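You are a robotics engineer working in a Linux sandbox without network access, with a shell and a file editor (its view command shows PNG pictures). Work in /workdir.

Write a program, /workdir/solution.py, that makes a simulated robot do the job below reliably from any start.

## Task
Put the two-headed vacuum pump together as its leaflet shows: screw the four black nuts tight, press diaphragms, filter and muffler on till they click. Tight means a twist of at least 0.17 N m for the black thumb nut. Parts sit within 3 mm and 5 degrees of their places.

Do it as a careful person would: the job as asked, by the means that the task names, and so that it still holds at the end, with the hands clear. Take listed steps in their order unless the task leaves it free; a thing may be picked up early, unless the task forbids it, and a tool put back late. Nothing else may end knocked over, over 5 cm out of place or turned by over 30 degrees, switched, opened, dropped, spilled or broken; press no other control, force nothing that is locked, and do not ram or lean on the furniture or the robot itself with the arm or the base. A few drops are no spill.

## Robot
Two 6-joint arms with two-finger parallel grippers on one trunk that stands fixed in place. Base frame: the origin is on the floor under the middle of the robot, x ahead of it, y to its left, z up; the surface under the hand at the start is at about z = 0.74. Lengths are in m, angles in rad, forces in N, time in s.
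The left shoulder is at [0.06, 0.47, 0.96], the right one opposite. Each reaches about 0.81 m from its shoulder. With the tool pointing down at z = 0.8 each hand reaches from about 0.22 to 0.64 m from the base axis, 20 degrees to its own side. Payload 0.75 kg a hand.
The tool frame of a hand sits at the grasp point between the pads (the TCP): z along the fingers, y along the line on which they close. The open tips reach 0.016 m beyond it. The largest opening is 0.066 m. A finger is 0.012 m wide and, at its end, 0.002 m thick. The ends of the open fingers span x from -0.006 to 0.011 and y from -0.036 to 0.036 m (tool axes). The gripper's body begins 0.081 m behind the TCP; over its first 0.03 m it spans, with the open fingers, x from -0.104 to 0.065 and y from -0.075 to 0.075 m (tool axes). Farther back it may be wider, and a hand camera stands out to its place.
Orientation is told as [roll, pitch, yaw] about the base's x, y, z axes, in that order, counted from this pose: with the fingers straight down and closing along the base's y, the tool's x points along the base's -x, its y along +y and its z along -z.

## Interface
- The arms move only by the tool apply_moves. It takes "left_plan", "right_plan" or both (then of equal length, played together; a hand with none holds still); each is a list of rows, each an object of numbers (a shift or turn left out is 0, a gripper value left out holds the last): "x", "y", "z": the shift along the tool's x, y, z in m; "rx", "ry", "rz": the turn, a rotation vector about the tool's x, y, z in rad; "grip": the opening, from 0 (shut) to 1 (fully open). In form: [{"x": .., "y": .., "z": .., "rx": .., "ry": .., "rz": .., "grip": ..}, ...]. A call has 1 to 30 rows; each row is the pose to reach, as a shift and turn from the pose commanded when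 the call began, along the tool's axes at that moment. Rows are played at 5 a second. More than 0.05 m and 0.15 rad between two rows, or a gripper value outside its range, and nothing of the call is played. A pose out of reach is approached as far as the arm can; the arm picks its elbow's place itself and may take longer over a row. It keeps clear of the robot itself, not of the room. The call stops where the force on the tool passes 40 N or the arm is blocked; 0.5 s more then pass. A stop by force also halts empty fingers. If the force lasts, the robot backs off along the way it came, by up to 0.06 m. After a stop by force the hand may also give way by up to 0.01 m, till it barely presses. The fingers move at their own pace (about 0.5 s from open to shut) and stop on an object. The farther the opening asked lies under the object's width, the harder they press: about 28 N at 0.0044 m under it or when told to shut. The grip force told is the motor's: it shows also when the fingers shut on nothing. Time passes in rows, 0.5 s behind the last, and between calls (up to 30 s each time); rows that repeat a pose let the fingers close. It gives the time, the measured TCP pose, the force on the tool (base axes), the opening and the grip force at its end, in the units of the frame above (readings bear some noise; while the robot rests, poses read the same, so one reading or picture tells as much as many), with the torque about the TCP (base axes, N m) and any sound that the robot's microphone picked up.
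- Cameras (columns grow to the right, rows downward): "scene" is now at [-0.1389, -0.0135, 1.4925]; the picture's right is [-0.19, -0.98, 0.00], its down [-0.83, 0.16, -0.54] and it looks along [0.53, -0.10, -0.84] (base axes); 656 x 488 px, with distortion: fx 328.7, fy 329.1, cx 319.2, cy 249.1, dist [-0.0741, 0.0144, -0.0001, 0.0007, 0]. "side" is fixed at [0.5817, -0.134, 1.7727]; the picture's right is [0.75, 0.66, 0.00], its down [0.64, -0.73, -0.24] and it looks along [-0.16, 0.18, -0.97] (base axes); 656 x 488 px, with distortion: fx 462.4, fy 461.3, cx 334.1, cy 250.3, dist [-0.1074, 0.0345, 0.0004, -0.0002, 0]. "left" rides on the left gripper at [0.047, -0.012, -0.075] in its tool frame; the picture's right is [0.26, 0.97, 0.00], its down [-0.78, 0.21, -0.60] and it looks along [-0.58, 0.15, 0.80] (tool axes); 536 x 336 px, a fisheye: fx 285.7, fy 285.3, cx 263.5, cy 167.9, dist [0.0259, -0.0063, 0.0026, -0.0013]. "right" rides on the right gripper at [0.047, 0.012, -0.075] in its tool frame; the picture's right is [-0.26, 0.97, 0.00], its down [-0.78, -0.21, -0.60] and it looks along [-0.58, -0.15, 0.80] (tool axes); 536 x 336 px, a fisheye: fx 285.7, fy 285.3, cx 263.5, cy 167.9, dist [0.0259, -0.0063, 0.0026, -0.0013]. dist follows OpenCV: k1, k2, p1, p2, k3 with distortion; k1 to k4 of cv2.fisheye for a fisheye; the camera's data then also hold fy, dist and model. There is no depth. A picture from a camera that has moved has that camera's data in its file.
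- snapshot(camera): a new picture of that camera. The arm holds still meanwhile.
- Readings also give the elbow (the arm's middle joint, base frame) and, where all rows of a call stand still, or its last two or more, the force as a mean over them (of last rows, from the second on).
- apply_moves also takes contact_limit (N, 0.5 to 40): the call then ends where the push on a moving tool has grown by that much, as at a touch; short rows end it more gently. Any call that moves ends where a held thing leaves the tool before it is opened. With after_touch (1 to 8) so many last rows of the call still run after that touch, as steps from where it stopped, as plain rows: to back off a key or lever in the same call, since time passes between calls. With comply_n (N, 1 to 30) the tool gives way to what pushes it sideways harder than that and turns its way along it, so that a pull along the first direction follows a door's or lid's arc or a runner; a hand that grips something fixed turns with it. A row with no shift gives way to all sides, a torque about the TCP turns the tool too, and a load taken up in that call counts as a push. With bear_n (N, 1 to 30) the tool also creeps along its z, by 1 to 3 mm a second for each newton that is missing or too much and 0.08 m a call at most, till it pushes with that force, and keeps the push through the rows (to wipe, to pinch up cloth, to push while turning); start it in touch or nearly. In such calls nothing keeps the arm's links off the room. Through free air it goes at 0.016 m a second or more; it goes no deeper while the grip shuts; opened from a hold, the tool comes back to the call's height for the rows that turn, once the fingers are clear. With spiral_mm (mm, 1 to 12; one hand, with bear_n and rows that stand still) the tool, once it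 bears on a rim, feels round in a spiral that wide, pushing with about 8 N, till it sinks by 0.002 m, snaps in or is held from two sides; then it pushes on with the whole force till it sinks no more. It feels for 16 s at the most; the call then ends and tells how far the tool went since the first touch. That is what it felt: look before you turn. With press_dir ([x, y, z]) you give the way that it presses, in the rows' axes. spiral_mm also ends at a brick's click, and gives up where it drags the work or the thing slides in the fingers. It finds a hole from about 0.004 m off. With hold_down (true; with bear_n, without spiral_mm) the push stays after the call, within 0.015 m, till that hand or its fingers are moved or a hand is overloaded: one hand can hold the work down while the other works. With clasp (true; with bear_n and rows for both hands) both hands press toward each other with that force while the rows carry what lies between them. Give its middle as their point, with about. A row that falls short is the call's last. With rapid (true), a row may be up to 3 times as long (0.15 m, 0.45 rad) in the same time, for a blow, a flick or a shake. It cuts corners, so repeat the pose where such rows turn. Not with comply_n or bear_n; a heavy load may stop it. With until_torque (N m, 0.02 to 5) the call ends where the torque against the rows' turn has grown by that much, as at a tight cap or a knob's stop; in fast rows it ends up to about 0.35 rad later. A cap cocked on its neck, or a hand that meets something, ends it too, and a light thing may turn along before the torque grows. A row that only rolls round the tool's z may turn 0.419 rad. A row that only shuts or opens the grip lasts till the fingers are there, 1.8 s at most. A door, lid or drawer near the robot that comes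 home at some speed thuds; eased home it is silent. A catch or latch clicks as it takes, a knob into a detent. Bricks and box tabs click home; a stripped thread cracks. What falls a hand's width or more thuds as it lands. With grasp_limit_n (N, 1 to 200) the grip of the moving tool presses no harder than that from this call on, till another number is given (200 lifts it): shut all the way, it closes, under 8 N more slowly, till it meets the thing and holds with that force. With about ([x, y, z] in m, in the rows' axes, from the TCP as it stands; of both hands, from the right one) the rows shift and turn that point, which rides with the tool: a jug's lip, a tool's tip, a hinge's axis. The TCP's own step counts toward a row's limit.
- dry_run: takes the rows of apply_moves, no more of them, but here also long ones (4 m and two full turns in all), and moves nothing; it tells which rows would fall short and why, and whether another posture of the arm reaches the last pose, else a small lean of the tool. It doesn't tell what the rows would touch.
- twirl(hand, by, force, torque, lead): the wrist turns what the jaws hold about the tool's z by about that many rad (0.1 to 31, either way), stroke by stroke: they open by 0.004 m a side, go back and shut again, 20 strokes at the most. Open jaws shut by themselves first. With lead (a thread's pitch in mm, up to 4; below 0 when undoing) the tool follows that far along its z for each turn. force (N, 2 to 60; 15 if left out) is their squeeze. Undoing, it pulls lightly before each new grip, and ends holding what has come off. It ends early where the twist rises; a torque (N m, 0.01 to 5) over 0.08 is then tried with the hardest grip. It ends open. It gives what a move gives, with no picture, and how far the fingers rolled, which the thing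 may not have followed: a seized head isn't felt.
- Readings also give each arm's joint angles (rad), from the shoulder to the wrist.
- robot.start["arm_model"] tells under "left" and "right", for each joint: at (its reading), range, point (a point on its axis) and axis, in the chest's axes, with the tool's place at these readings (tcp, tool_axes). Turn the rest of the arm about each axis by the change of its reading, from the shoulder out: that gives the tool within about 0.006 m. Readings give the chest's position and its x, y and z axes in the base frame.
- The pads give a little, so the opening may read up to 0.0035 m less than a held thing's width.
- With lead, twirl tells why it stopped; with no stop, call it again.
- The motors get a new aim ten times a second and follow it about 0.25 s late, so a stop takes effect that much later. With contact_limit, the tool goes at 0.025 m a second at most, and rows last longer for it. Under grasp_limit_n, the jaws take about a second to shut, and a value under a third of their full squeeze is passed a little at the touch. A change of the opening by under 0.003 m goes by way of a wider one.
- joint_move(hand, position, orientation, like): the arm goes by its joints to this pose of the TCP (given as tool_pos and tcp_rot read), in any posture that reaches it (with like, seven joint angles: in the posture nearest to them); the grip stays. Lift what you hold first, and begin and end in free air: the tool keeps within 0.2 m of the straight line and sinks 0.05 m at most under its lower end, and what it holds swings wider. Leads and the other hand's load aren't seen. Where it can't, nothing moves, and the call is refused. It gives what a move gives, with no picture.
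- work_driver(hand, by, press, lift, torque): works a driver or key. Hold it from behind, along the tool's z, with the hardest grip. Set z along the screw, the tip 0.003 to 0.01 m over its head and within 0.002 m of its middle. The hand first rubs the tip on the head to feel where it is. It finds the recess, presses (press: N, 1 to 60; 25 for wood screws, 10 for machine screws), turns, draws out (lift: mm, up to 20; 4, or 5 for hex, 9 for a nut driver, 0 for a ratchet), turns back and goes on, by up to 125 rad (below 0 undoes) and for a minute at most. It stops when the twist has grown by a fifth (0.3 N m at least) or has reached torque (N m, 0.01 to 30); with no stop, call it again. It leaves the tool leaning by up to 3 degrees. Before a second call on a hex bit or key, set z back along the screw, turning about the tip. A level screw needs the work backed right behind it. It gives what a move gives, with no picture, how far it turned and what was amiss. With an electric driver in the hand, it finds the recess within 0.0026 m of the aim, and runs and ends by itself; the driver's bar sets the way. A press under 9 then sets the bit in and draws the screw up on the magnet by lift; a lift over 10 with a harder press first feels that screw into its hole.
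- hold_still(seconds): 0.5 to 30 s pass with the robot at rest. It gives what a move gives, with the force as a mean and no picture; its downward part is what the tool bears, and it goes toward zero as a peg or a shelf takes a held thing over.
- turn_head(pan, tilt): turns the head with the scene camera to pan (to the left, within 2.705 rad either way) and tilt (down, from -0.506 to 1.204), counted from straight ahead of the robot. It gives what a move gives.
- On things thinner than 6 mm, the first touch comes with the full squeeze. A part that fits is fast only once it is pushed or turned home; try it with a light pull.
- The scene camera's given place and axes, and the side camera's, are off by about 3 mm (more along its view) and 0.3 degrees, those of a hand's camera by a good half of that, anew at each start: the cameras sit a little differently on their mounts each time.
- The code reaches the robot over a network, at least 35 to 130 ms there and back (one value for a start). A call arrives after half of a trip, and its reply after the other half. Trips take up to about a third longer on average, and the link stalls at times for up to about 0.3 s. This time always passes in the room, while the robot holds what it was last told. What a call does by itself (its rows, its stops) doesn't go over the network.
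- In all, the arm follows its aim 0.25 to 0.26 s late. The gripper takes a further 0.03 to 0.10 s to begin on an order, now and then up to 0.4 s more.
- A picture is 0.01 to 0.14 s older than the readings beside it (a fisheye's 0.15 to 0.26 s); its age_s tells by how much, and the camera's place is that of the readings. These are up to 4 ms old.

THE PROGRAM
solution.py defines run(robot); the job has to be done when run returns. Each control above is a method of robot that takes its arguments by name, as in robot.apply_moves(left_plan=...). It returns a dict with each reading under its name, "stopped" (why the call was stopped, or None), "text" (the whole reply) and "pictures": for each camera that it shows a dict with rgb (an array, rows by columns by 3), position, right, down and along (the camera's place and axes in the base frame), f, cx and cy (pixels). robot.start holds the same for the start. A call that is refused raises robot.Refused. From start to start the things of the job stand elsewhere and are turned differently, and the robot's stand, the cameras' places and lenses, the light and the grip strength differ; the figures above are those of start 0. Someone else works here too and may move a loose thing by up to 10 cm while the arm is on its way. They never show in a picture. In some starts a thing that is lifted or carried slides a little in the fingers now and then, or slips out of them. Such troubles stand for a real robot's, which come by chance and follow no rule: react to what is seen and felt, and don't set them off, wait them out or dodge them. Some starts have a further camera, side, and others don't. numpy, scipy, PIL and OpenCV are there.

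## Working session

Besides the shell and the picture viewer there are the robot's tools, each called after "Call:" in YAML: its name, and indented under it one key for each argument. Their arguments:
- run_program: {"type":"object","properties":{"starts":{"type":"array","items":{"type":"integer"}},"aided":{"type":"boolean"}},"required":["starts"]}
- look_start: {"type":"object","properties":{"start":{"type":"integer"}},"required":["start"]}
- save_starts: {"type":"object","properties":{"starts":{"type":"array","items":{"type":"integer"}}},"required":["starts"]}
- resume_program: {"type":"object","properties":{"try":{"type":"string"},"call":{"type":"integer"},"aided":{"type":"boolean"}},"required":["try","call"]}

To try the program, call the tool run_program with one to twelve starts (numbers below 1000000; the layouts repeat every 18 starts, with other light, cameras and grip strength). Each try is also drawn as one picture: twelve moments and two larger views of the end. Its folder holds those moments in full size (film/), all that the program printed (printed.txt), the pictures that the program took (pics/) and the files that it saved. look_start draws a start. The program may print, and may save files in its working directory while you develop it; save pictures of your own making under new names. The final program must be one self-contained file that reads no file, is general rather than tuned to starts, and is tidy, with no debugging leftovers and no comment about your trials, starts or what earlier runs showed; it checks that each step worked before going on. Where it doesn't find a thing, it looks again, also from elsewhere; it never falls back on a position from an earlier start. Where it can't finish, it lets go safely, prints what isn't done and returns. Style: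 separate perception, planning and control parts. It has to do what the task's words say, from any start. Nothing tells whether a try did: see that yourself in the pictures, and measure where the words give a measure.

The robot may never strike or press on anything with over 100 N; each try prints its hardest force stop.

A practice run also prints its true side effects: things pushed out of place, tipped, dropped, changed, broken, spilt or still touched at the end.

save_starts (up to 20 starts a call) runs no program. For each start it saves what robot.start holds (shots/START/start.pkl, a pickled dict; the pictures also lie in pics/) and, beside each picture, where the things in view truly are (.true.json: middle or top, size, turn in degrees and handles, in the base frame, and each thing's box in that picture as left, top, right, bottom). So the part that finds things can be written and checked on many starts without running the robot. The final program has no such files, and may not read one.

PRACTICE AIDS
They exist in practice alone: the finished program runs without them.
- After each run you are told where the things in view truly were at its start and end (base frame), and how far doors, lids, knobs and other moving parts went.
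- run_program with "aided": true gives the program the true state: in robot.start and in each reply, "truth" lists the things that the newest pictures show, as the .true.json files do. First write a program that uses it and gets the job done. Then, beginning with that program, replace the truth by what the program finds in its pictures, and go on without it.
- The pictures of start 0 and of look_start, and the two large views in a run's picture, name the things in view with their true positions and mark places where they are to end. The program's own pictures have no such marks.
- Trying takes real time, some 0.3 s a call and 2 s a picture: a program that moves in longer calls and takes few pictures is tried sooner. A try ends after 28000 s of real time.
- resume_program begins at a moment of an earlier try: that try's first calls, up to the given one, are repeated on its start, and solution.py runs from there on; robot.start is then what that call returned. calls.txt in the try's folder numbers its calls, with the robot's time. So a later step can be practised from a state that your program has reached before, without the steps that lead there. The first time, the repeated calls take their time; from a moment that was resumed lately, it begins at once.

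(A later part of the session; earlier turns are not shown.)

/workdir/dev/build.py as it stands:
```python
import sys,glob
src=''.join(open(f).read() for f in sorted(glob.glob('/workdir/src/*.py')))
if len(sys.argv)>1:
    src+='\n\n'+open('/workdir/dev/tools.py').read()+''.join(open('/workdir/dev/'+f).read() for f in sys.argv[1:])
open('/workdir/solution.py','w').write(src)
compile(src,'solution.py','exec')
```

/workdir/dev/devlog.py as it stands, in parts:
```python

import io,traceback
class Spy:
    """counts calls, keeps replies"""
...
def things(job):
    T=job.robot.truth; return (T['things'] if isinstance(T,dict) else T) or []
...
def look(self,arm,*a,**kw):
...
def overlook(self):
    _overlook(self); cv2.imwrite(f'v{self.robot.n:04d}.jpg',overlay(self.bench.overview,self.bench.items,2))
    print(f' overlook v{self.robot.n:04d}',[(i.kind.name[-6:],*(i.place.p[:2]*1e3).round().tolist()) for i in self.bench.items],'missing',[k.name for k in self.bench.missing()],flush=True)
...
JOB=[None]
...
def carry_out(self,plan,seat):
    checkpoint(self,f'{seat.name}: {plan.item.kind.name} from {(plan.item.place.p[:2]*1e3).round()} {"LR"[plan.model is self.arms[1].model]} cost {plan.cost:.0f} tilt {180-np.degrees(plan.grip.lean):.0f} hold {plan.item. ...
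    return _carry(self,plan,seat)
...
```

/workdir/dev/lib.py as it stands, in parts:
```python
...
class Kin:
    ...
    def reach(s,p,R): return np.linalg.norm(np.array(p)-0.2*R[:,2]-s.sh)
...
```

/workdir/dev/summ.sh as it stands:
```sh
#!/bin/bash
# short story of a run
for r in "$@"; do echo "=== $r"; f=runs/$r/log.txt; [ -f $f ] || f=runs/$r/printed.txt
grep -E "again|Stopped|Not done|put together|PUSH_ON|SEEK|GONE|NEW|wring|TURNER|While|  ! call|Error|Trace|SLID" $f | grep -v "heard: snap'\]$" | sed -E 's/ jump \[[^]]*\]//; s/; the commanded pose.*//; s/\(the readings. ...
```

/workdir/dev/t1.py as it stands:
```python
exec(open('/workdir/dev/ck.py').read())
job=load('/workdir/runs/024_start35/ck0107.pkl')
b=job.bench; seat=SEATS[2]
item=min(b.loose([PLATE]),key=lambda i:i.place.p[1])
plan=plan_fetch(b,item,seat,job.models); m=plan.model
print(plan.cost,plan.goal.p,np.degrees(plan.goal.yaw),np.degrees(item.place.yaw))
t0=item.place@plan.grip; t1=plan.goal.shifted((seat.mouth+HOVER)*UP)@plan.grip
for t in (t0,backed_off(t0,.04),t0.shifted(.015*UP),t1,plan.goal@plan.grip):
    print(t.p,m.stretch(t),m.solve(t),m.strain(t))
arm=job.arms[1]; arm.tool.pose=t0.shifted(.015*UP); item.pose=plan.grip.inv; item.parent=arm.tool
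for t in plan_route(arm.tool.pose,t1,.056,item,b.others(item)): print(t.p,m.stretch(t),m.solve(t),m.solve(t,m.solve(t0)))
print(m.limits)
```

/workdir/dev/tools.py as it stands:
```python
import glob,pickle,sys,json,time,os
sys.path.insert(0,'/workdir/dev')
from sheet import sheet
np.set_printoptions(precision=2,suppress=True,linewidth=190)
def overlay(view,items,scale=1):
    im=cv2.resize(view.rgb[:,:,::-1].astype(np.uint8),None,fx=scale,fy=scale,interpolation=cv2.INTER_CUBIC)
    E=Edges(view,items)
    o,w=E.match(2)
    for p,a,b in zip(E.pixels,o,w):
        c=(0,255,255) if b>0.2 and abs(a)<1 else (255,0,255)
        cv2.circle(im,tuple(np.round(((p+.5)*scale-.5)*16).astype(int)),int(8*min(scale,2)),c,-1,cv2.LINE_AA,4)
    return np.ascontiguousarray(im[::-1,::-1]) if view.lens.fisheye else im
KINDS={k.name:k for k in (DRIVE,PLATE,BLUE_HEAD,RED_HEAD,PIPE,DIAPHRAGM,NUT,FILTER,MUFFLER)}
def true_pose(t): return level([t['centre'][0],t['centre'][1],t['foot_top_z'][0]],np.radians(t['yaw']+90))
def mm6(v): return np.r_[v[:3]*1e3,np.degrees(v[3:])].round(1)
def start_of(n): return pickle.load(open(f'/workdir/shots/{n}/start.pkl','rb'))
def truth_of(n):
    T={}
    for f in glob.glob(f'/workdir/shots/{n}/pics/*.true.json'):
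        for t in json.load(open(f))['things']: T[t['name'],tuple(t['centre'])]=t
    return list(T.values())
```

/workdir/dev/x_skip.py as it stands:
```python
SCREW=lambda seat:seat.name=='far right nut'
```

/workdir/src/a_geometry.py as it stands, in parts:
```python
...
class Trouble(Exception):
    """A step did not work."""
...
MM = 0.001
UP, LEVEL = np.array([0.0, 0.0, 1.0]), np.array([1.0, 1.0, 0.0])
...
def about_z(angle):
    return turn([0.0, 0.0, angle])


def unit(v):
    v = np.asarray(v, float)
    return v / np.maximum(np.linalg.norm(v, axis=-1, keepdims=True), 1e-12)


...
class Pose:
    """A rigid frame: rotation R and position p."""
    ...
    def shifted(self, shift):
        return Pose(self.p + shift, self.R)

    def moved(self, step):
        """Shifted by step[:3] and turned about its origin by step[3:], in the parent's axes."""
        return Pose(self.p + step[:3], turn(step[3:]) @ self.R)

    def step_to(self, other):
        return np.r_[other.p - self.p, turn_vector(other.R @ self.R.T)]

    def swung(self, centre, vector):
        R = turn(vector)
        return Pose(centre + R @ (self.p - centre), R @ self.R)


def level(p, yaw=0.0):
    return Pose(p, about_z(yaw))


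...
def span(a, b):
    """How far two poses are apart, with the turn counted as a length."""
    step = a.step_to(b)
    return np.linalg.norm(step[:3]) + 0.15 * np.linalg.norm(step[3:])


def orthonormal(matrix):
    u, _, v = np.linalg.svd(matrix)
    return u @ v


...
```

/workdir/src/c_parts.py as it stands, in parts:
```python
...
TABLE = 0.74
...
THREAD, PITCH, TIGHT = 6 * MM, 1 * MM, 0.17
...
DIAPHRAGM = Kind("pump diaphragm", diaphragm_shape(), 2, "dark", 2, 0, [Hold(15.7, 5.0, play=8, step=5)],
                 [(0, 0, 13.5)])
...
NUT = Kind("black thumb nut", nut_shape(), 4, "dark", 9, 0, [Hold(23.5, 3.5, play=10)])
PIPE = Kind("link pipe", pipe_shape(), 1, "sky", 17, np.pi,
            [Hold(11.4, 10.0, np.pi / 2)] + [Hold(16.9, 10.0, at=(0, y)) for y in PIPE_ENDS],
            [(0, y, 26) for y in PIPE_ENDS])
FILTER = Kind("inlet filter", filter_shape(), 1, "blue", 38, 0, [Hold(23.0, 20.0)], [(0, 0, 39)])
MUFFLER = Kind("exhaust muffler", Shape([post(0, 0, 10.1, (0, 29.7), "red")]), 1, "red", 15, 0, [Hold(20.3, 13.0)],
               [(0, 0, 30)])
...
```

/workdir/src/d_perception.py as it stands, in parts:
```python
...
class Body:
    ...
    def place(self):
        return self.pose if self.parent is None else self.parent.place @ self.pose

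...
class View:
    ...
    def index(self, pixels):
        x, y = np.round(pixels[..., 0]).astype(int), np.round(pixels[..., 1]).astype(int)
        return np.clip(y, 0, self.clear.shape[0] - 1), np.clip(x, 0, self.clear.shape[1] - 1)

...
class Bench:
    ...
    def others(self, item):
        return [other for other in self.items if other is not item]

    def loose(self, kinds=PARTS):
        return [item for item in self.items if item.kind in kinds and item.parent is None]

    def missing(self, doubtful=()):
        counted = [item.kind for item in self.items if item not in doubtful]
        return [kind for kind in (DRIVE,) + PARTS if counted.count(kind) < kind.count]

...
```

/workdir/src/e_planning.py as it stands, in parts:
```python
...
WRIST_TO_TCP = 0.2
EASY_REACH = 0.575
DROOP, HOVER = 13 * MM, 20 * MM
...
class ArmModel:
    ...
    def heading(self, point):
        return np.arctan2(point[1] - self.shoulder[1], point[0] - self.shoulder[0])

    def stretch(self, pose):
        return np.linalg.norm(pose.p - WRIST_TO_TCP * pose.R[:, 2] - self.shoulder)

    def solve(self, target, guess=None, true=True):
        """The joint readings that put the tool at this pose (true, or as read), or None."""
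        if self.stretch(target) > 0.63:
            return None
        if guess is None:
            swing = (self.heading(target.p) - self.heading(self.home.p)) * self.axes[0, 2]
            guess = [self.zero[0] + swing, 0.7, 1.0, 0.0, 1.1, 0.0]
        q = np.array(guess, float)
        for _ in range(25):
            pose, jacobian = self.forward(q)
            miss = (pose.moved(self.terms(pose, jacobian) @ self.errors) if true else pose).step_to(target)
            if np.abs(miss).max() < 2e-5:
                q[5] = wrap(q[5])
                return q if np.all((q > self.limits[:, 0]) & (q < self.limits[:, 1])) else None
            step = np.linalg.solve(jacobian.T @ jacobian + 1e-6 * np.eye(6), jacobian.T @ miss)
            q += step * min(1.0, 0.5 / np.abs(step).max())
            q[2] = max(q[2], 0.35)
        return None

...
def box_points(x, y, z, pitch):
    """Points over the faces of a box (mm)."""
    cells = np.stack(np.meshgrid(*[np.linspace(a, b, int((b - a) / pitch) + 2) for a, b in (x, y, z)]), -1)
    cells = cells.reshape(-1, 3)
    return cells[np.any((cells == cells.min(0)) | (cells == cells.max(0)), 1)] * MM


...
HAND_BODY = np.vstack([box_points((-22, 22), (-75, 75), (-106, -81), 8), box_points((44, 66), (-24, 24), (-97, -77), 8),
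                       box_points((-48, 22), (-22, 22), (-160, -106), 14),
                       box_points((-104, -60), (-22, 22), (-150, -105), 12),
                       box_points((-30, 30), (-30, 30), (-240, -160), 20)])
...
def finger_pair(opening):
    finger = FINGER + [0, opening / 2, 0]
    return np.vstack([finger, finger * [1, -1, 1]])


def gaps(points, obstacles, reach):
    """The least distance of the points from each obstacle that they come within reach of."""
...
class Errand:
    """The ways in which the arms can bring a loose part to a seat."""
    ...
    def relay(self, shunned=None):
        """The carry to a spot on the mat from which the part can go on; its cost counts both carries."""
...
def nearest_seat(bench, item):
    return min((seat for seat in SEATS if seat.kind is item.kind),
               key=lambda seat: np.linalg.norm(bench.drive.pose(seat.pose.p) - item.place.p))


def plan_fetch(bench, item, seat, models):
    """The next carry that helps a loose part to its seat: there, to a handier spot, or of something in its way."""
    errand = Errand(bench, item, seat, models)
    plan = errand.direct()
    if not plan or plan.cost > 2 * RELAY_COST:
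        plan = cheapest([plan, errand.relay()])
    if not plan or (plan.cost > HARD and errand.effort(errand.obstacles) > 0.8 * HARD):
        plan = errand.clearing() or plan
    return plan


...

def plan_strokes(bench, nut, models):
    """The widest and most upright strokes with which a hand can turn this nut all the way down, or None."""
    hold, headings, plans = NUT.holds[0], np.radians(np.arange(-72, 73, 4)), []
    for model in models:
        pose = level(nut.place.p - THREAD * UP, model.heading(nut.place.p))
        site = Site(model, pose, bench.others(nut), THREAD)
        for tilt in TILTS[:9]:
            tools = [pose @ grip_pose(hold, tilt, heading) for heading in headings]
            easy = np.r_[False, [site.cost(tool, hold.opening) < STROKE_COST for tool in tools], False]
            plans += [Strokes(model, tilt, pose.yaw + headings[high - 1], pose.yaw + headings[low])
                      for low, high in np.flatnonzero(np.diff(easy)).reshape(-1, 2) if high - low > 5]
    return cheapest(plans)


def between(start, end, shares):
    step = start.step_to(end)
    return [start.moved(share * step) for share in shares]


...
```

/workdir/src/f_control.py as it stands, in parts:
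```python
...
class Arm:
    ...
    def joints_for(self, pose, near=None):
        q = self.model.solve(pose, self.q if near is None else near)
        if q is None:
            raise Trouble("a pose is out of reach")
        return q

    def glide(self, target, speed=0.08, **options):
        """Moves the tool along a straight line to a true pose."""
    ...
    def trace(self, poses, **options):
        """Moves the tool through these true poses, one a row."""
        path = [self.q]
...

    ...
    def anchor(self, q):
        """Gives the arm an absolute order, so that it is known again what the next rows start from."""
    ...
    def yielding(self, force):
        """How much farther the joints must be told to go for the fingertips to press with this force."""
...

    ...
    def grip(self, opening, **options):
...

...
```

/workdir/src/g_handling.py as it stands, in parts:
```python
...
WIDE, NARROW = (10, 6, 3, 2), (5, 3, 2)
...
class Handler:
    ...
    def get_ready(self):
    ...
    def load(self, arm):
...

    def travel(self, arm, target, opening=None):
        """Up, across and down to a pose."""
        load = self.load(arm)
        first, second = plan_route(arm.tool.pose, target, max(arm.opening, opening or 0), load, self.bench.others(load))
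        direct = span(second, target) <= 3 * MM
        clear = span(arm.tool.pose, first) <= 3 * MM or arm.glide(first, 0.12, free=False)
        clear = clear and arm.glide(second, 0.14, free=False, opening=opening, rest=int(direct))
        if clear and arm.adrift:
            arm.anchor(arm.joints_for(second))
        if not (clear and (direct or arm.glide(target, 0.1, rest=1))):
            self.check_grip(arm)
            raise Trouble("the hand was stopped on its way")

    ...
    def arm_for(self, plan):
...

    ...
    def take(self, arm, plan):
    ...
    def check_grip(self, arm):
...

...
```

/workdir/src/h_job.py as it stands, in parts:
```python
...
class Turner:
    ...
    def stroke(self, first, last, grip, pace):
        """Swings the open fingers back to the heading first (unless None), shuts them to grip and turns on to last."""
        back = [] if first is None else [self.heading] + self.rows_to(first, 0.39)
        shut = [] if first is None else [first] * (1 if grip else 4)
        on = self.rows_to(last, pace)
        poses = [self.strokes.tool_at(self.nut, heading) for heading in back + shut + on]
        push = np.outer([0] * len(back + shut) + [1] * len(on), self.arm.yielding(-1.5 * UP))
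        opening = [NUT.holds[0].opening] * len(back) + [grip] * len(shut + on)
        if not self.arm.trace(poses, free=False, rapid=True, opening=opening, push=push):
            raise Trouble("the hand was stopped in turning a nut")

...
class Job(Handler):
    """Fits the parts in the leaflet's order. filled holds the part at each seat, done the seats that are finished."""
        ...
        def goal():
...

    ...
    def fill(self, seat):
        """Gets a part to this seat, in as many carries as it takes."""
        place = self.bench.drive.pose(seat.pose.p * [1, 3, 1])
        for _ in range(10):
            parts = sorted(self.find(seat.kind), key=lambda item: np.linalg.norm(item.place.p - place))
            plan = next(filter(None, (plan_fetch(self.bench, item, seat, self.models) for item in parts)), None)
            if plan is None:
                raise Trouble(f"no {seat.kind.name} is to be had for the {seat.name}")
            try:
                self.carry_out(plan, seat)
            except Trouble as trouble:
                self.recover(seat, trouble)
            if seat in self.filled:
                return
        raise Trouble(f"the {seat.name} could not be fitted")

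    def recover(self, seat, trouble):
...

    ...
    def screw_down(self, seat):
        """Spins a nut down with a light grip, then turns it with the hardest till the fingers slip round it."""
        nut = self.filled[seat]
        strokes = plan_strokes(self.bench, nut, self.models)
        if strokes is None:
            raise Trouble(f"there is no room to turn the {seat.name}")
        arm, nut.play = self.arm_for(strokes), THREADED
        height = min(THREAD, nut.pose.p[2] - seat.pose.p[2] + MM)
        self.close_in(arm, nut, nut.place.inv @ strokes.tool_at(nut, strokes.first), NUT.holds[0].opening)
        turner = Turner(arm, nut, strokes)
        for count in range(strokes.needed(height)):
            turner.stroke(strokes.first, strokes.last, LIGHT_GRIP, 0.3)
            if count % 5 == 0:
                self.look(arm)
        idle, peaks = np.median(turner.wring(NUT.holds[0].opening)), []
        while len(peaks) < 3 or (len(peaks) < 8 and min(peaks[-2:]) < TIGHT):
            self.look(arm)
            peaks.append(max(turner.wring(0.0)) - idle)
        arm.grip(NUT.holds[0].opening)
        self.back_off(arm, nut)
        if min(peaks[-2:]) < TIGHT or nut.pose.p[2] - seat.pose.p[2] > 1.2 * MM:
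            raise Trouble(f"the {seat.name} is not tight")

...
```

```bash
cd /workdir
grep -l "left the tool" runs/*/printed.txt; for r in 020_start1 021_start1; do echo $r; grep -E "left the tool|CHECKPOINT.*from|look.*grip \[" runs/$r/printed.txt | sed -E 's/.*(t[0-9.]+) [lr] .*grip \[([^]]*)\] at \[ *([-0-9.]+) +([-0-9.]+) +([-0-9.]+).*/   \1 [\2] z\5/' | cut -c1-110 | awk '/CHECK/{printf "\n%s\n",$0; next}{printf "%s",$0}' ; done | cut -c1-330
```

```text
runs/020_start1/printed.txt
runs/021_start1/printed.txt
runs/023_start6/printed.txt
runs/024_start34/printed.txt
020_start1

== CHECKPOINT 7 t8.6 cpu4 wall13 left diaphragm: pump diaphragm from [671. 108.] L cost 11 tilt 40 hold 0 to [
   t34.7 [10.2  0.  20.5] z11.1   t40.2 [10.  -0.2 20.4] z81.5   t41.9 [10.  -0.2 20.4] z69.9
== CHECKPOINT 37 t54.9 cpu8 wall91 right diaphragm: pump diaphragm from [ 654. -147.] R cost 8 tilt 32 hold 0 
   t81.9 [ 9.8 -0.  22.9] z12.9   t87.0 [ 9.8  0.  22.7] z81.4   t88.5 [ 9.8  0.  22.6] z70.7
== CHECKPOINT 70 t97.1 cpu11 wall158 right valve plate: valve plate from [ 538. -213.] R cost 2 tilt 12 hold 0
   t110.1 [ 5.1 -0.1 18.4] z11.   t114.1 [ 6.3 -0.1 24.6] z108.6   t115.9 [ 6.4 -0.1 24.6] z98.5
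== CHECKPOINT 97 t127.2 cpu16 wall207 left valve plate: valve plate from [537. 129.] L cost 20 tilt 8 hold 2 t
   t147.0 [  5.5 -18.7  19.6] z8.7   t151.7 [  5.4 -18.7  19.8] z14.
== CHECKPOINT 119 t158.1 cpu18 wall247 left valve plate: valve plate from [341. 138.] L cost 6 tilt 28 hold 0 
   t170.6 [ 6.3  0.2 20. ] z14.3   ! call 134 t=172.9 stopped in row 5 (left hand): the held thing left the tool; the commanded pose is now th021_start1

== CHECKPOINT 7 t8.6 cpu4 wall12 left diaphragm: pump diaphragm from [671. 109.] L cost 11 tilt 40 hold 0 to [
   t35.6 [10.2  0.  21.4] z11.1   t40.8 [10.2 -0.1 21. ] z82.9   t42.6 [10.1 -0.1 20.9] z71.9
== CHECKPOINT 38 t55.6 cpu13 wall87 right diaphragm: black thumb nut from [ 646. -156.] R cost 18 tilt 24 hold

== CHECKPOINT 60 t93.3 cpu17 wall129 right diaphragm: pump diaphragm from [ 654. -151.] R cost 7 tilt 28 hold 

== CHECKPOINT 71 t110.0 cpu18 wall148 right diaphragm: pump diaphragm from [ 661. -138.] R cost 9 tilt 32 hold
   t122.6 [ 9.1 -0.1 22.5] z12.6   t127.4 [ 9.   0.2 22.7] z81.1   t128.9 [ 8.9  0.2 22.9] z70.3
== CHECKPOINT 94 t141.8 cpu20 wall191 right valve plate: valve plate from [ 539. -214.] R cost 2 tilt 12 hold 
   t153.9 [ 4.6 -0.1 19.5] z14.1   t157.9 [ 4.5 -0.1 19.5] z115.1   t159.5 [ 4.5 -0.1 19.6] z100.   t180.4 [ 4.5 -0.1 19.6] z105.2   t181.8 [ 4.5 -0.1 19.6] z105.5
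== CHECKPOINT 131 t191.3 cpu25 wall267 left valve plate: valve plate from [536. 129.] L cost 21 tilt 8 hold 2 
   t212.4 [  6.4 -18.7  20.4] z11.8   t216.9 [  6.3 -18.7  20.5] z14.5
== CHECKPOINT 155 t222.3 cpu26 wall309 left valve plate: valve plate from [342. 138.] L cost 6 tilt 28 hold 0 
   t234.8 [ 9.   0.2 23.6] z10.4   ! call 171 t=239.4 stopped in row 10 (left hand): the held thing left the tool; the commanded pose is now t
== CHECKPOINT 177 t246.9 cpu28 wall342 left valve plate: valve plate from [547. 161.] L cost 6 tilt 24 hold 0 
   t260.5 [ 6.1  0.3 19.4] z11.6   t264.4 [ 6.2  0.3 19.4] z114.7   t266.2 [ 6.3  0.2 19.4] z102.
== CHECKPOINT 204 t277.0 cpu32 wall387 red head: red pump head from [539. 235.] L cost 9 tilt 8 hold 0 to [325
   t290.7 [ 4.9  0.2 19. ] z11.   t296.2 [ 4.8  0.2 19. ] z13.5
== CHECKPOINT 224 t301.6 cpu33 wall416 red head: red pump head from [325.  -1.] R cost 2 tilt 12 hold 0 to [54
   t318.4 [ 5.1 -0.1 18.2] z10.   t323.1 [ 6.2 -0.1 23.7] z105.6   t324.8 [ 6.1 -0.1 23.6] z101.1
== CHECKPOINT 250 t333.1 cpu40 wall460 blue head: blue pump head from [ 515. -314.] R cost 13 tilt 8 hold 0 to
   t351.2 [ 3.6 -0.  17.2] z10.4   t358.0 [ 4.  -0.1 20.4] z7.9
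== CHECKPOINT 272 t363.3 cpu41 wall492 blue head: blue pump head from [325.   2.] L cost 7 tilt 24 hold 0 to [
   t382.1 [ 5.7  0.3 18.4] z10.7   t387.3 [ 5.7  0.3 18.5] z111.2   t388.9 [ 5.7  0.3 18.5] z100.7
== CHECKPOINT 300 t398.7 cpu43 wall535 far left nut: black thumb nut from [444. 152.] L cost 5 tilt 28 hold 0 
   t412.5 [ 7.7  0.1 21. ] z17.6   t417.8 [ 7.7  0.1 21.2] z114.1   t419.3 [ 7.7  0.1 21.3] z105.
== CHECKPOINT 371 t555.4 cpu49 wall821 near left nut: black thumb nut from [370.  66.] L cost 2 tilt 12 hold 0
   t566.9 [ 5.4  0.1 20.1] z17.2   t570.5 [ 5.4  0.2 20. ] z114.7   t572.0 [ 5.4  0.2 20.1] z103.3   t590.2 [ 5.3  0.2 20.6] z106.1   t591.6 [ 5.3  0.2 20.6] z104.4
== CHECKPOINT 443 t725.6 cpu58 wall1107 far right nut: black thumb nut from [ 329. -126.] R cost 4 tilt 20 hol
   t743.8 [ 5.8 -0.2 21.3] z12.2   t749.3 [ 5.8 -0.4 21.5] z113.7   t750.9 [ 5.8 -0.5 21.6] z102.7
== CHECKPOINT 517 t896.4 cpu65 wall1429 near right nut: black thumb nut from [358. -57.] R cost 1 tilt 8 hold 
   t908.9 [ 6.2  0.  21.1] z12.2   t912.7 [ 6.2  0.  21.1] z116.1   t914.7 [ 6.2  0.  21.1] z103.8
== CHECKPOINT 577 t1050.5 cpu114 wall1723 link pipe: link pipe from [409. -37.] R cost 14 tilt 8 hold 0 to [37
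   t1094.5 [ 6.4  0.  26.6] z13.1   t1097.6 [ 6.4  0.1 26.4] z13.8
== CHECKPOINT 599 t1103.6 cpu116 wall1766 link pipe: link pipe from [370.   1.] R cost 7 tilt 32 hold 0 to [54
   t1114.0 [12.1 -0.1 25.3] z16.6   t1119.0 [12.1 -0.1 25.2] z109.5   t1121.2 [12.1 -0.  25.1] z96.6
== CHECKPOINT 641 t1161.1 cpu121 wall1834 inlet filter: inlet filter from [ 622. -339.] R cost 8 tilt 40 hold 
   t1175.1 [20.6 -0.  32.7] z16.3   t1181.7 [20.6 -0.1 33. ] z114.3   t1183.3 [20.5 -0.1 33. ] z103.3
== CHECKPOINT 670 t1206.0 cpu126 wall1897 exhaust muffler: exhaust muffler from [630. 208.] L cost 7 tilt 12 h
   t1225.8 [ 7.9  0.1 30.3] z16.5   t1231.7 [ 8.   0.2 30.1] z13.5
== CHECKPOINT 691 t1237.5 cpu129 wall1925 exhaust muffler: exhaust muffler from [340.  -1.] R cost 0 tilt 8 ho
   t1254.5 [ 6.2 -0.1 29. ] z13.6   t1259.0 [ 6.2 -0.1 28.9] z116.5   t1261.1 [ 6.3 -0.2 28.7] z106.3
```

```bash
cd /workdir; python3 - <<'E'
p='src/e_planning.py'; s=open(p).read()
s=s.replace('''    def solve(self, target, guess=None, true=True):''','''    def drawn_in(self, pose):
        """This pose, leant as far as it takes to bring it within reach."""
        excess = max(0.0, self.stretch(pose) - EASY_REACH - 0.015)
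        return pose.swung(pose.p, unit(np.cross(pose.R[:, 2], pose.p - self.shoulder)) * excess / WRIST_TO_TCP)

    def spin(self, start, end):
        """How far the hand turns about the upright between two poses, the way round that its wrist can go."""
        a, b = self.solve(start), self.solve(end)
        return 0.0 if a is None or b is None else (b - a)[[0, 5]] @ np.sign(self.axes[[0, 5], 2])

    def solve(self, target, guess=None, true=True):''')
a=s.index('def between(start, end, shares):')
s=s[:a]+'''def between(start, end, pitch):
    """Poses along the straight way, this far apart."""
    step = start.step_to(end)
    return [start.moved(share * step) for share in np.linspace(0, 1, int(span(start, end) / pitch) + 3)[1:-1]]


def plan_route(model, start, end, opening, load, obstacles):
    """The poses by way of which the hand gets from start to end, as low as there is room.

    load is the part that it carries, or None. Room is kept below, since the arm sags and a load may slide.
    """
    points = np.vstack([finger_pair(opening), HAND_BODY])[::2]
    if load:
        points = np.vstack([points, load.pose(box_points(*zip(load.shape.low / MM, load.shape.high / MM), 5))])

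    def raised(tool, height):
        rise = max(0.0, height - tool(points)[:, 2].min())
        return model.drawn_in(tool.shifted(rise * UP - 0.25 * rise * unit(tool.R[:, 2] * LEVEL)))

    def room(tool):
        return min(gaps(np.vstack([tool(points), tool(points) - DROOP * UP]), obstacles, 8 * MM) + [8 * MM])

    margin, spin = np.clip(min(room(start), room(end)) - MM, 3 * MM, 6 * MM), model.spin(start, end)
    for height in TABLE + np.arange(0.025 if load else 0.055, 0.17, 0.01):
        way = [raised(start, height), raised(end, height)]
        if abs(spin) > 2.0:
            half = about_z(spin / 2)
            middle = Pose((way[0].p + way[1].p) / 2, orthonormal(half @ way[0].R + half.T @ way[1].R))
            way.insert(1, raised(middle, height))
        if all(room(tool) > margin for a, b in zip(way, way[1:]) for tool in between(a, b, 8 * MM)):
            break
    return way
'''
s=s.replace('''def plan_strokes(bench, nut, models):''','''def plan_strokes(bench, nut, seat, models):''')
s=s.replace("pose = level(nut.place.p - THREAD * UP, model.heading(nut.place.p))","pose = level(bench.drive.pose(seat.pose.p), model.heading(nut.place.p))")
s=s.replace('''def plan_fetch(bench, item, seat, models):
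    """The next carry that helps a loose part to its seat: there, to a handier spot, or of something in its way."""
    errand = Errand(bench, item, seat, models)
    plan = errand.direct()
''','''def plan_fetch(bench, item, seat, models, detour=False):
    """The next carry that helps a loose part to its seat: there, to a handier spot, or of something in its way."""
    errand = Errand(bench, item, seat, models)
    plan = (detour and errand.relay()) or errand.direct()
''')
open(p,'w').write(s)

p='src/g_handling.py'; s=open(p).read()
a=s.index('        first, second = plan_route('); b=s.index('            self.check_grip(arm)\n            raise Trouble("the hand was stopped on its way")')
s=s[:a]+'''        first, *way = plan_route(arm.model, arm.tool.pose, target, max(arm.opening, opening or 0), load,
                                 self.bench.others(load))
        direct = span(way[-1], target) <= 3 * MM
        clear = span(arm.tool.pose, first) <= 3 * MM or arm.glide(first, 0.12, free=False)
        for pose in way:
            clear = clear and arm.glide(pose, 0.14, free=False, opening=opening, rest=int(direct))
        if clear and arm.adrift:
            arm.anchor(arm.joints_for(way[-1]))
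        if not (clear and (direct or arm.glide(target, 0.1, rest=1))):
'''+s[b:]
open(p,'w').write(s)

p='src/h_job.py'; s=open(p).read()
s=s.replace("plan_strokes(self.bench, nut, self.models)","plan_strokes(self.bench, nut, seat, self.models)")
s=s.replace("self.arm.yielding(-1.5 * UP))","self.arm.yielding(-1.0 * UP))")
s=s.replace('''        place = self.bench.drive.pose(seat.pose.p * [1, 3, 1])
        for _ in range(10):
''','''        place, failures = self.bench.drive.pose(seat.pose.p * [1, 3, 1]), 0
        for _ in range(12):
''')
s=s.replace('''            plan = next(filter(None, (plan_fetch(self.bench, item, seat, self.models) for item in parts)), None)
''','''            plans = (plan_fetch(self.bench, item, seat, self.models, detour=failures >= 2) for item in parts)
            plan = next(filter(None, plans), None)
''')
s=s.replace('''                self.carry_out(plan, seat)
            except Trouble as trouble:
                self.recover(seat, trouble)
''','''                self.carry_out(plan, seat)
                failures = 0
            except Trouble as trouble:
                self.recover(seat, trouble)
                failures = (failures + 1) % 4
''')
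open(p,'w').write(s)

p='dev/devlog.py'; s=open(p).read()
s=s.replace("import io,traceback\n","""import io,traceback,builtins
def print(*a,**k):
    with open('log.txt','a') as f: builtins.print(*a,file=f)
    if a and str(a[0]).startswith(('Stopped','Not done','The pump','END')): builtins.print(*a)
""")
open(p,'w').write(s)
E
sed -i 's/plan_route(arm.tool.pose/plan_route(m,arm.tool.pose/' dev/t1.py; python3 dev/t1.py | tail -9 | head -3
cat > dev/x_drop.py <<'E'

def assemble(self):
    self.get_ready(); JOB[0]=self
    b=self.bench
    over_drive=abs(b.loose([PIPE])[0].place.yaw%np.pi-np.radians(3))<0.12
    todo=b.loose([NUT])+b.loose([PIPE])+b.loose([MUFFLER])+b.loose([FILTER])+b.loose([DIAPHRAGM])
    todo=todo+todo[:7]
    for k,old in enumerate(todo):
        C=b.loose([old.kind])
        if not C: continue
        item=old if old in C else C[0]
        seat=nearest_seat(b,item)
        plan=Errand(b,item,seat,self.models).relay()
        if plan is None: print('no plan',item.kind.name); continue
        arm=self.arm_for(plan); self.plan=plan
        try:
            self.take(arm,plan)
            h=(0.10,0.05,0.09)[k%3]
            t=plan.goal.shifted(h*UP)@item.pose.inv
            d=unit(np.cross(UP,arm.model.shoulder-t.p))*0.05
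            self.travel(arm,t.shifted(-d))
            P=[t.shifted(d*s) for s in np.linspace(-1,1,7)[1:]]
            arm.trace(P,free=False,opening=[0,0]+[plan.hold.width+0.002]*4)
            b.items.remove(item); arm.burden=0
            arm.grip(0.04)
            self.look(arm,WIDE)
            self.overlook()
            T=[x for x in things(self) if x['name']==item.kind.name]
            x=min(T,key=lambda x:np.linalg.norm(np.array(x['centre'])-plan.goal.p))
            print('DROP',item.kind.name,'h',h,'tool tilt',180-np.degrees(plan.grip.lean),'aim',plan.goal.p[:2],'->',x['centre'],'tilt',x['tilt'],x['foot_top_z'],'missing',[m.name for m in b.missing()])
        except Trouble as e:
            print('TROUBLE',e); self.recover(seat,e)
Job.assemble=assemble
E
python3 dev/build.py devlog.py x_drop.py
```

```text
[ 0.56 -0.19  0.88] 0.5913728113229934 [ 0.48  0.97  0.6   0.07  1.57 -2.58] [ 0.48  0.97  0.6   0.07  1.57 -2.58]
[ 0.55 -0.14  0.89] 0.5780098424363334 [ 0.58  0.87  0.78  0.03  1.36 -1.02] [ 0.58  0.87  0.78  0.03  1.36 -1.02]
[ 0.54 -0.09  0.88] 0.5873251910674787 [ 0.73  0.95  0.65 -0.2   1.39  0.64] [ 0.73  0.95  0.65 -0.2   1.39  0.64]
```

Call:
run_program:
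  starts: [12,6]
  aided: true

```text
start 12: the program ran to its end; ended at 474 s after 276 calls; force stops 0; side effects: none; picture: runs/025_start12/film.png
truly, at the start (base frame, m): valve plate middle [0.542, 0.153, 0.745], turned -100.0 degrees; blue pump head middle [0.507, -0.283, 0.752], turned -98.0 degrees; valve plate middle [0.519, -0.201, 0.745], turned -86.0 degrees; red pump head middle [0.57, 0.243, 0.752], turned -81.0 degrees; link pipe middle [0.443, -0.04, 0.753], turned -88.0 degrees; pump diaphragm middle [0.64, 0.161, 0.747], turned -94.0 degrees; black thumb nut middle [0.341, -0.016, 0.747], turned -115.0 degrees; black thumb nut middle [0.439, 0.068, 0.747], turned -93.0 degrees; pump diaphragm middle [0.67, -0.189, 0.747], turned -82.0 degrees; black thumb nut middle [0.395, -0.126, 0.747], turned -60.0 degrees; black thumb nut middle [0.306, -0.064, 0.747], turned -64.0 degrees; inlet filter middle [0.606, -0.307, 0.76], turned -122.0 degrees; exhaust muffler middle [0.664, 0.254, 0.755], turned -76.0 degrees; pump drive middle [0.54, -0.025, 0.79], turned -90.0 degrees
truly, at the end (base frame, m): valve plate middle [0.542, 0.153, 0.745], turned -100.0 degrees; blue pump head middle [0.507, -0.283, 0.752], turned -98.0 degrees; valve plate middle [0.519, -0.201, 0.745], turned -86.0 degrees; red pump head middle [0.57, 0.243, 0.752], turned -81.0 degrees; link pipe middle [0.345, 0.085, 0.753], turned -65.0 degrees; pump diaphragm middle [0.449, 0.227, 0.747], turned -152.0 degrees; black thumb nut middle [0.312, -0.01, 0.747], turned -109.0 degrees; black thumb nut middle [0.42, 0.127, 0.747], turned -94.0 degrees; pump diaphragm middle [0.401, -0.155, 0.747], turned -25.0 degrees; black thumb nut middle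 [0.387, -0.09, 0.747], turned -55.0 degrees; black thumb nut middle [0.311, -0.051, 0.747], turned -74.0 degrees; inlet filter middle [0.606, -0.307, 0.76], turned -122.0 degrees; exhaust muffler middle [0.393, -0.013, 0.755], turned -128.0 degrees; ejector silencer middle [0.43, -0.575, 0.754], turned -90.0 degrees; cup stem middle [0.56, -0.445, 0.769], turned 90.0 degrees; cup stem middle [0.56, -0.485, 0.769], turned 90.0 degrees
Not done: left diaphragm, right diaphragm, right valve plate, left valve plate, red head, blue head, far left nut, near left nut, far right nut, near right nut, link pipe, inlet filter, exhaust muffler.
END calls 276 t 473.8 cpu 139.152708126

start 6: the program ran to its end; ended at 488 s after 289 calls; force stops 0; side effects: none; picture: runs/025_start6/film.png
truly, at the start (base frame, m): valve plate middle [0.561, 0.147, 0.745], turned -93.0 degrees; blue pump head middle [0.494, -0.296, 0.752], turned -113.0 degrees; valve plate middle [0.581, -0.201, 0.745], turned -89.0 degrees; red pump head middle [0.511, 0.237, 0.752], turned -106.0 degrees; link pipe middle [0.431, -0.01, 0.753], turned -87.0 degrees; pump diaphragm middle [0.607, 0.218, 0.747], turned -90.0 degrees; black thumb nut middle [0.381, 0.047, 0.747], turned -78.0 degrees; black thumb nut middle [0.366, 0.115, 0.747], turned -63.0 degrees; pump diaphragm middle [0.668, -0.195, 0.747], turned -90.0 degrees; black thumb nut middle [0.378, -0.032, 0.747], turned -110.0 degrees; black thumb nut middle [0.368, -0.106, 0.747], turned -96.0 degrees; inlet filter middle [0.608, -0.277, 0.76], turned -99.0 degrees; exhaust muffler middle [0.669, 0.203, 0.755], turned -59.0 degrees; pump drive middle [0.54, -0.025, 0.79], turned -90.0 degrees
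truly, at the end (base frame, m): valve plate middle [0.561, 0.147, 0.745], turned -93.0 degrees; blue pump head middle [0.494, -0.296, 0.752], turned -113.0 degrees; valve plate middle [0.581, -0.201, 0.745], turned -89.0 degrees; red pump head middle [0.511, 0.237, 0.752], turned -106.0 degrees; link pipe middle [0.371, -0.012, 0.748], turned -67.0 degrees; pump diaphragm middle [0.418, 0.236, 0.747], turned -107.0 degrees; black thumb nut middle [0.417, 0.113, 0.747], turned -77.0 degrees; black thumb nut middle [0.443, 0.169, 0.747], turned -55.0 degrees; pump diaphragm middle [0.394, -0.173, 0.747], turned -25.0 degrees; black thumb nut middle [0.311, 0.017, 0.747], turned -60.0 degrees; black thumb nut middle [0.298, -0.092, 0.747], turned -100.0 degrees; inlet filter middle [0.432, 0.03, 0.76], turned -54.0 degrees; exhaust muffler middle [0.332, -0.039, 0.75], turned -169.0 degrees; ejector silencer middle [0.43, -0.575, 0.754], turned -90.0 degrees; cup stem middle [0.56, -0.445, 0.769], turned 90.0 degrees; cup stem middle [0.56, -0.485, 0.769], turned 90.0 degrees
Not done: left diaphragm, right diaphragm, right valve plate, left valve plate, red head, blue head, far left nut, near left nut, far right nut, near right nut, link pipe, inlet filter, exhaust muffler.
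END calls 289 t 488.0 cpu 126.65507094
```

```bash
cd /workdir; grep -h -E "DROP|TROUBLE|no plan" runs/025_start12/log.txt runs/025_start6/log.txt | cut -c1-200
```

```text
DROP black thumb nut h 0.1 tool tilt 7.999999999999972 aim [0.4 0.1] -> [0.414, 0.103, 0.747] tilt 0 [0.74, 0.755] missing []
DROP black thumb nut h 0.05 tool tilt 7.999999999999972 aim [0.33 0.04] -> [0.348, 0.045, 0.747] tilt 0 [0.74, 0.755] missing []
DROP black thumb nut h 0.09 tool tilt 7.999999999999972 aim [ 0.33 -0.02] -> [0.312, -0.01, 0.747] tilt 0 [0.74, 0.755] missing []
DROP link pipe h 0.1 tool tilt 7.999999999999972 aim [0.4 0. ] -> [0.394, 0.008, 0.753] tilt 0 [0.74, 0.766] missing []
DROP exhaust muffler h 0.05 tool tilt 16.0 aim [ 0.36 -0.02] -> [0.38, -0.016, 0.755] tilt 0 [0.74, 0.771] missing []
DROP pump diaphragm h 0.09 tool tilt 24.0 aim [0.43 0.22] -> [0.447, 0.232, 0.747] tilt 0 [0.74, 0.754] missing []
DROP pump diaphragm h 0.1 tool tilt 28.0 aim [ 0.4 -0.2] -> [0.39, -0.189, 0.747] tilt 0 [0.74, 0.754] missing []
DROP black thumb nut h 0.05 tool tilt 7.999999999999972 aim [0.4  0.12] -> [0.42, 0.127, 0.747] tilt 0 [0.74, 0.755] missing []
DROP black thumb nut h 0.09 tool tilt 7.999999999999972 aim [ 0.4 -0.1] -> [0.387, -0.09, 0.747] tilt 0 [0.74, 0.755] missing []
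DROP black thumb nut h 0.1 tool tilt 7.999999999999972 aim [ 0.33 -0.06] -> [0.311, -0.051, 0.747] tilt 0 [0.74, 0.755] missing []
DROP link pipe h 0.05 tool tilt 16.0 aim [0.33 0.08] -> [0.345, 0.085, 0.753] tilt 0 [0.74, 0.766] missing []
DROP exhaust muffler h 0.09 tool tilt 7.999999999999972 aim [ 0.37 -0.02] -> [0.393, -0.013, 0.755] tilt 0 [0.74, 0.771] missing []
DROP pump diaphragm h 0.1 tool tilt 7.999999999999972 aim [0.43 0.22] -> [0.449, 0.227, 0.747] tilt 0 [0.74, 0.754] missing []
DROP pump diaphragm h 0.05 tool tilt 7.999999999999972 aim [ 0.4  -0.18] -> [0.401, -0.155, 0.747] tilt 0 [0.74, 0.754] missing []
DROP black thumb nut h 0.1 tool tilt 7.999999999999972 aim [0.39 0.12] -> [0.406, 0.133, 0.747] tilt 0 [0.74, 0.755] missing []
DROP black thumb nut h 0.05 tool tilt 7.999999999999972 aim [0.37 0.08] -> [0.388, 0.09, 0.747] tilt 0 [0.74, 0.755] missing []
DROP black thumb nut h 0.09 tool tilt 7.999999999999972 aim [ 0.37 -0.12] -> [0.354, -0.113, 0.747] tilt 0 [0.74, 0.755] missing []
DROP black thumb nut h 0.1 tool tilt 7.999999999999972 aim [0.33 0.  ] -> [0.339, 0.004, 0.747] tilt 0 [0.74, 0.755] missing []
DROP link pipe h 0.05 tool tilt 7.999999999999972 aim [ 0.4  -0.02] -> [0.371, -0.012, 0.748] tilt 90 [0.74, 0.757] missing []
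DROP exhaust muffler h 0.09 tool tilt 24.0 aim [ 0.33 -0.06] -> [0.332, -0.039, 0.75] tilt 91 [0.736, 0.765] missing []
DROP inlet filter h 0.1 tool tilt 8.000000000000227 aim [0.4  0.02] -> [0.384, 0.029, 0.76] tilt 0 [0.74, 0.78] missing []
DROP pump diaphragm h 0.05 tool tilt 7.999999999999972 aim [0.4  0.22] -> [0.418, 0.236, 0.747] tilt 0 [0.74, 0.754] missing []
DROP pump diaphragm h 0.09 tool tilt 28.0 aim [ 0.4  -0.18] -> [0.394, -0.173, 0.747] tilt 0 [0.74, 0.755] missing []
DROP black thumb nut h 0.1 tool tilt 7.999999999999972 aim [0.43 0.16] -> [0.443, 0.169, 0.747] tilt 0 [0.74, 0.755] missing []
DROP black thumb nut h 0.05 tool tilt 7.999999999999972 aim [0.4 0.1] -> [0.417, 0.113, 0.747] tilt 0 [0.74, 0.755] missing []
DROP black thumb nut h 0.09 tool tilt 7.999999999999972 aim [ 0.31 -0.1 ] -> [0.298, -0.092, 0.747] tilt 0 [0.74, 0.755] missing []
DROP black thumb nut h 0.1 tool tilt 12.000000000000142 aim [0.31 0.02] -> [0.311, 0.017, 0.747] tilt 0 [0.74, 0.755] missing []
TROUBLE the link pipe is no longer where it was
TROUBLE the exhaust muffler is no longer where it was
DROP inlet filter h 0.1 tool tilt 8.0 aim [0.42 0.02] -> [0.432, 0.03, 0.76] tilt 0 [0.74, 0.78] missing []
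```

```bash
cd /workdir
echo "SCREW=lambda seat:False" > dev/x_none.py; python3 dev/build.py devlog.py x_none.py
```

```text
(no output)
```

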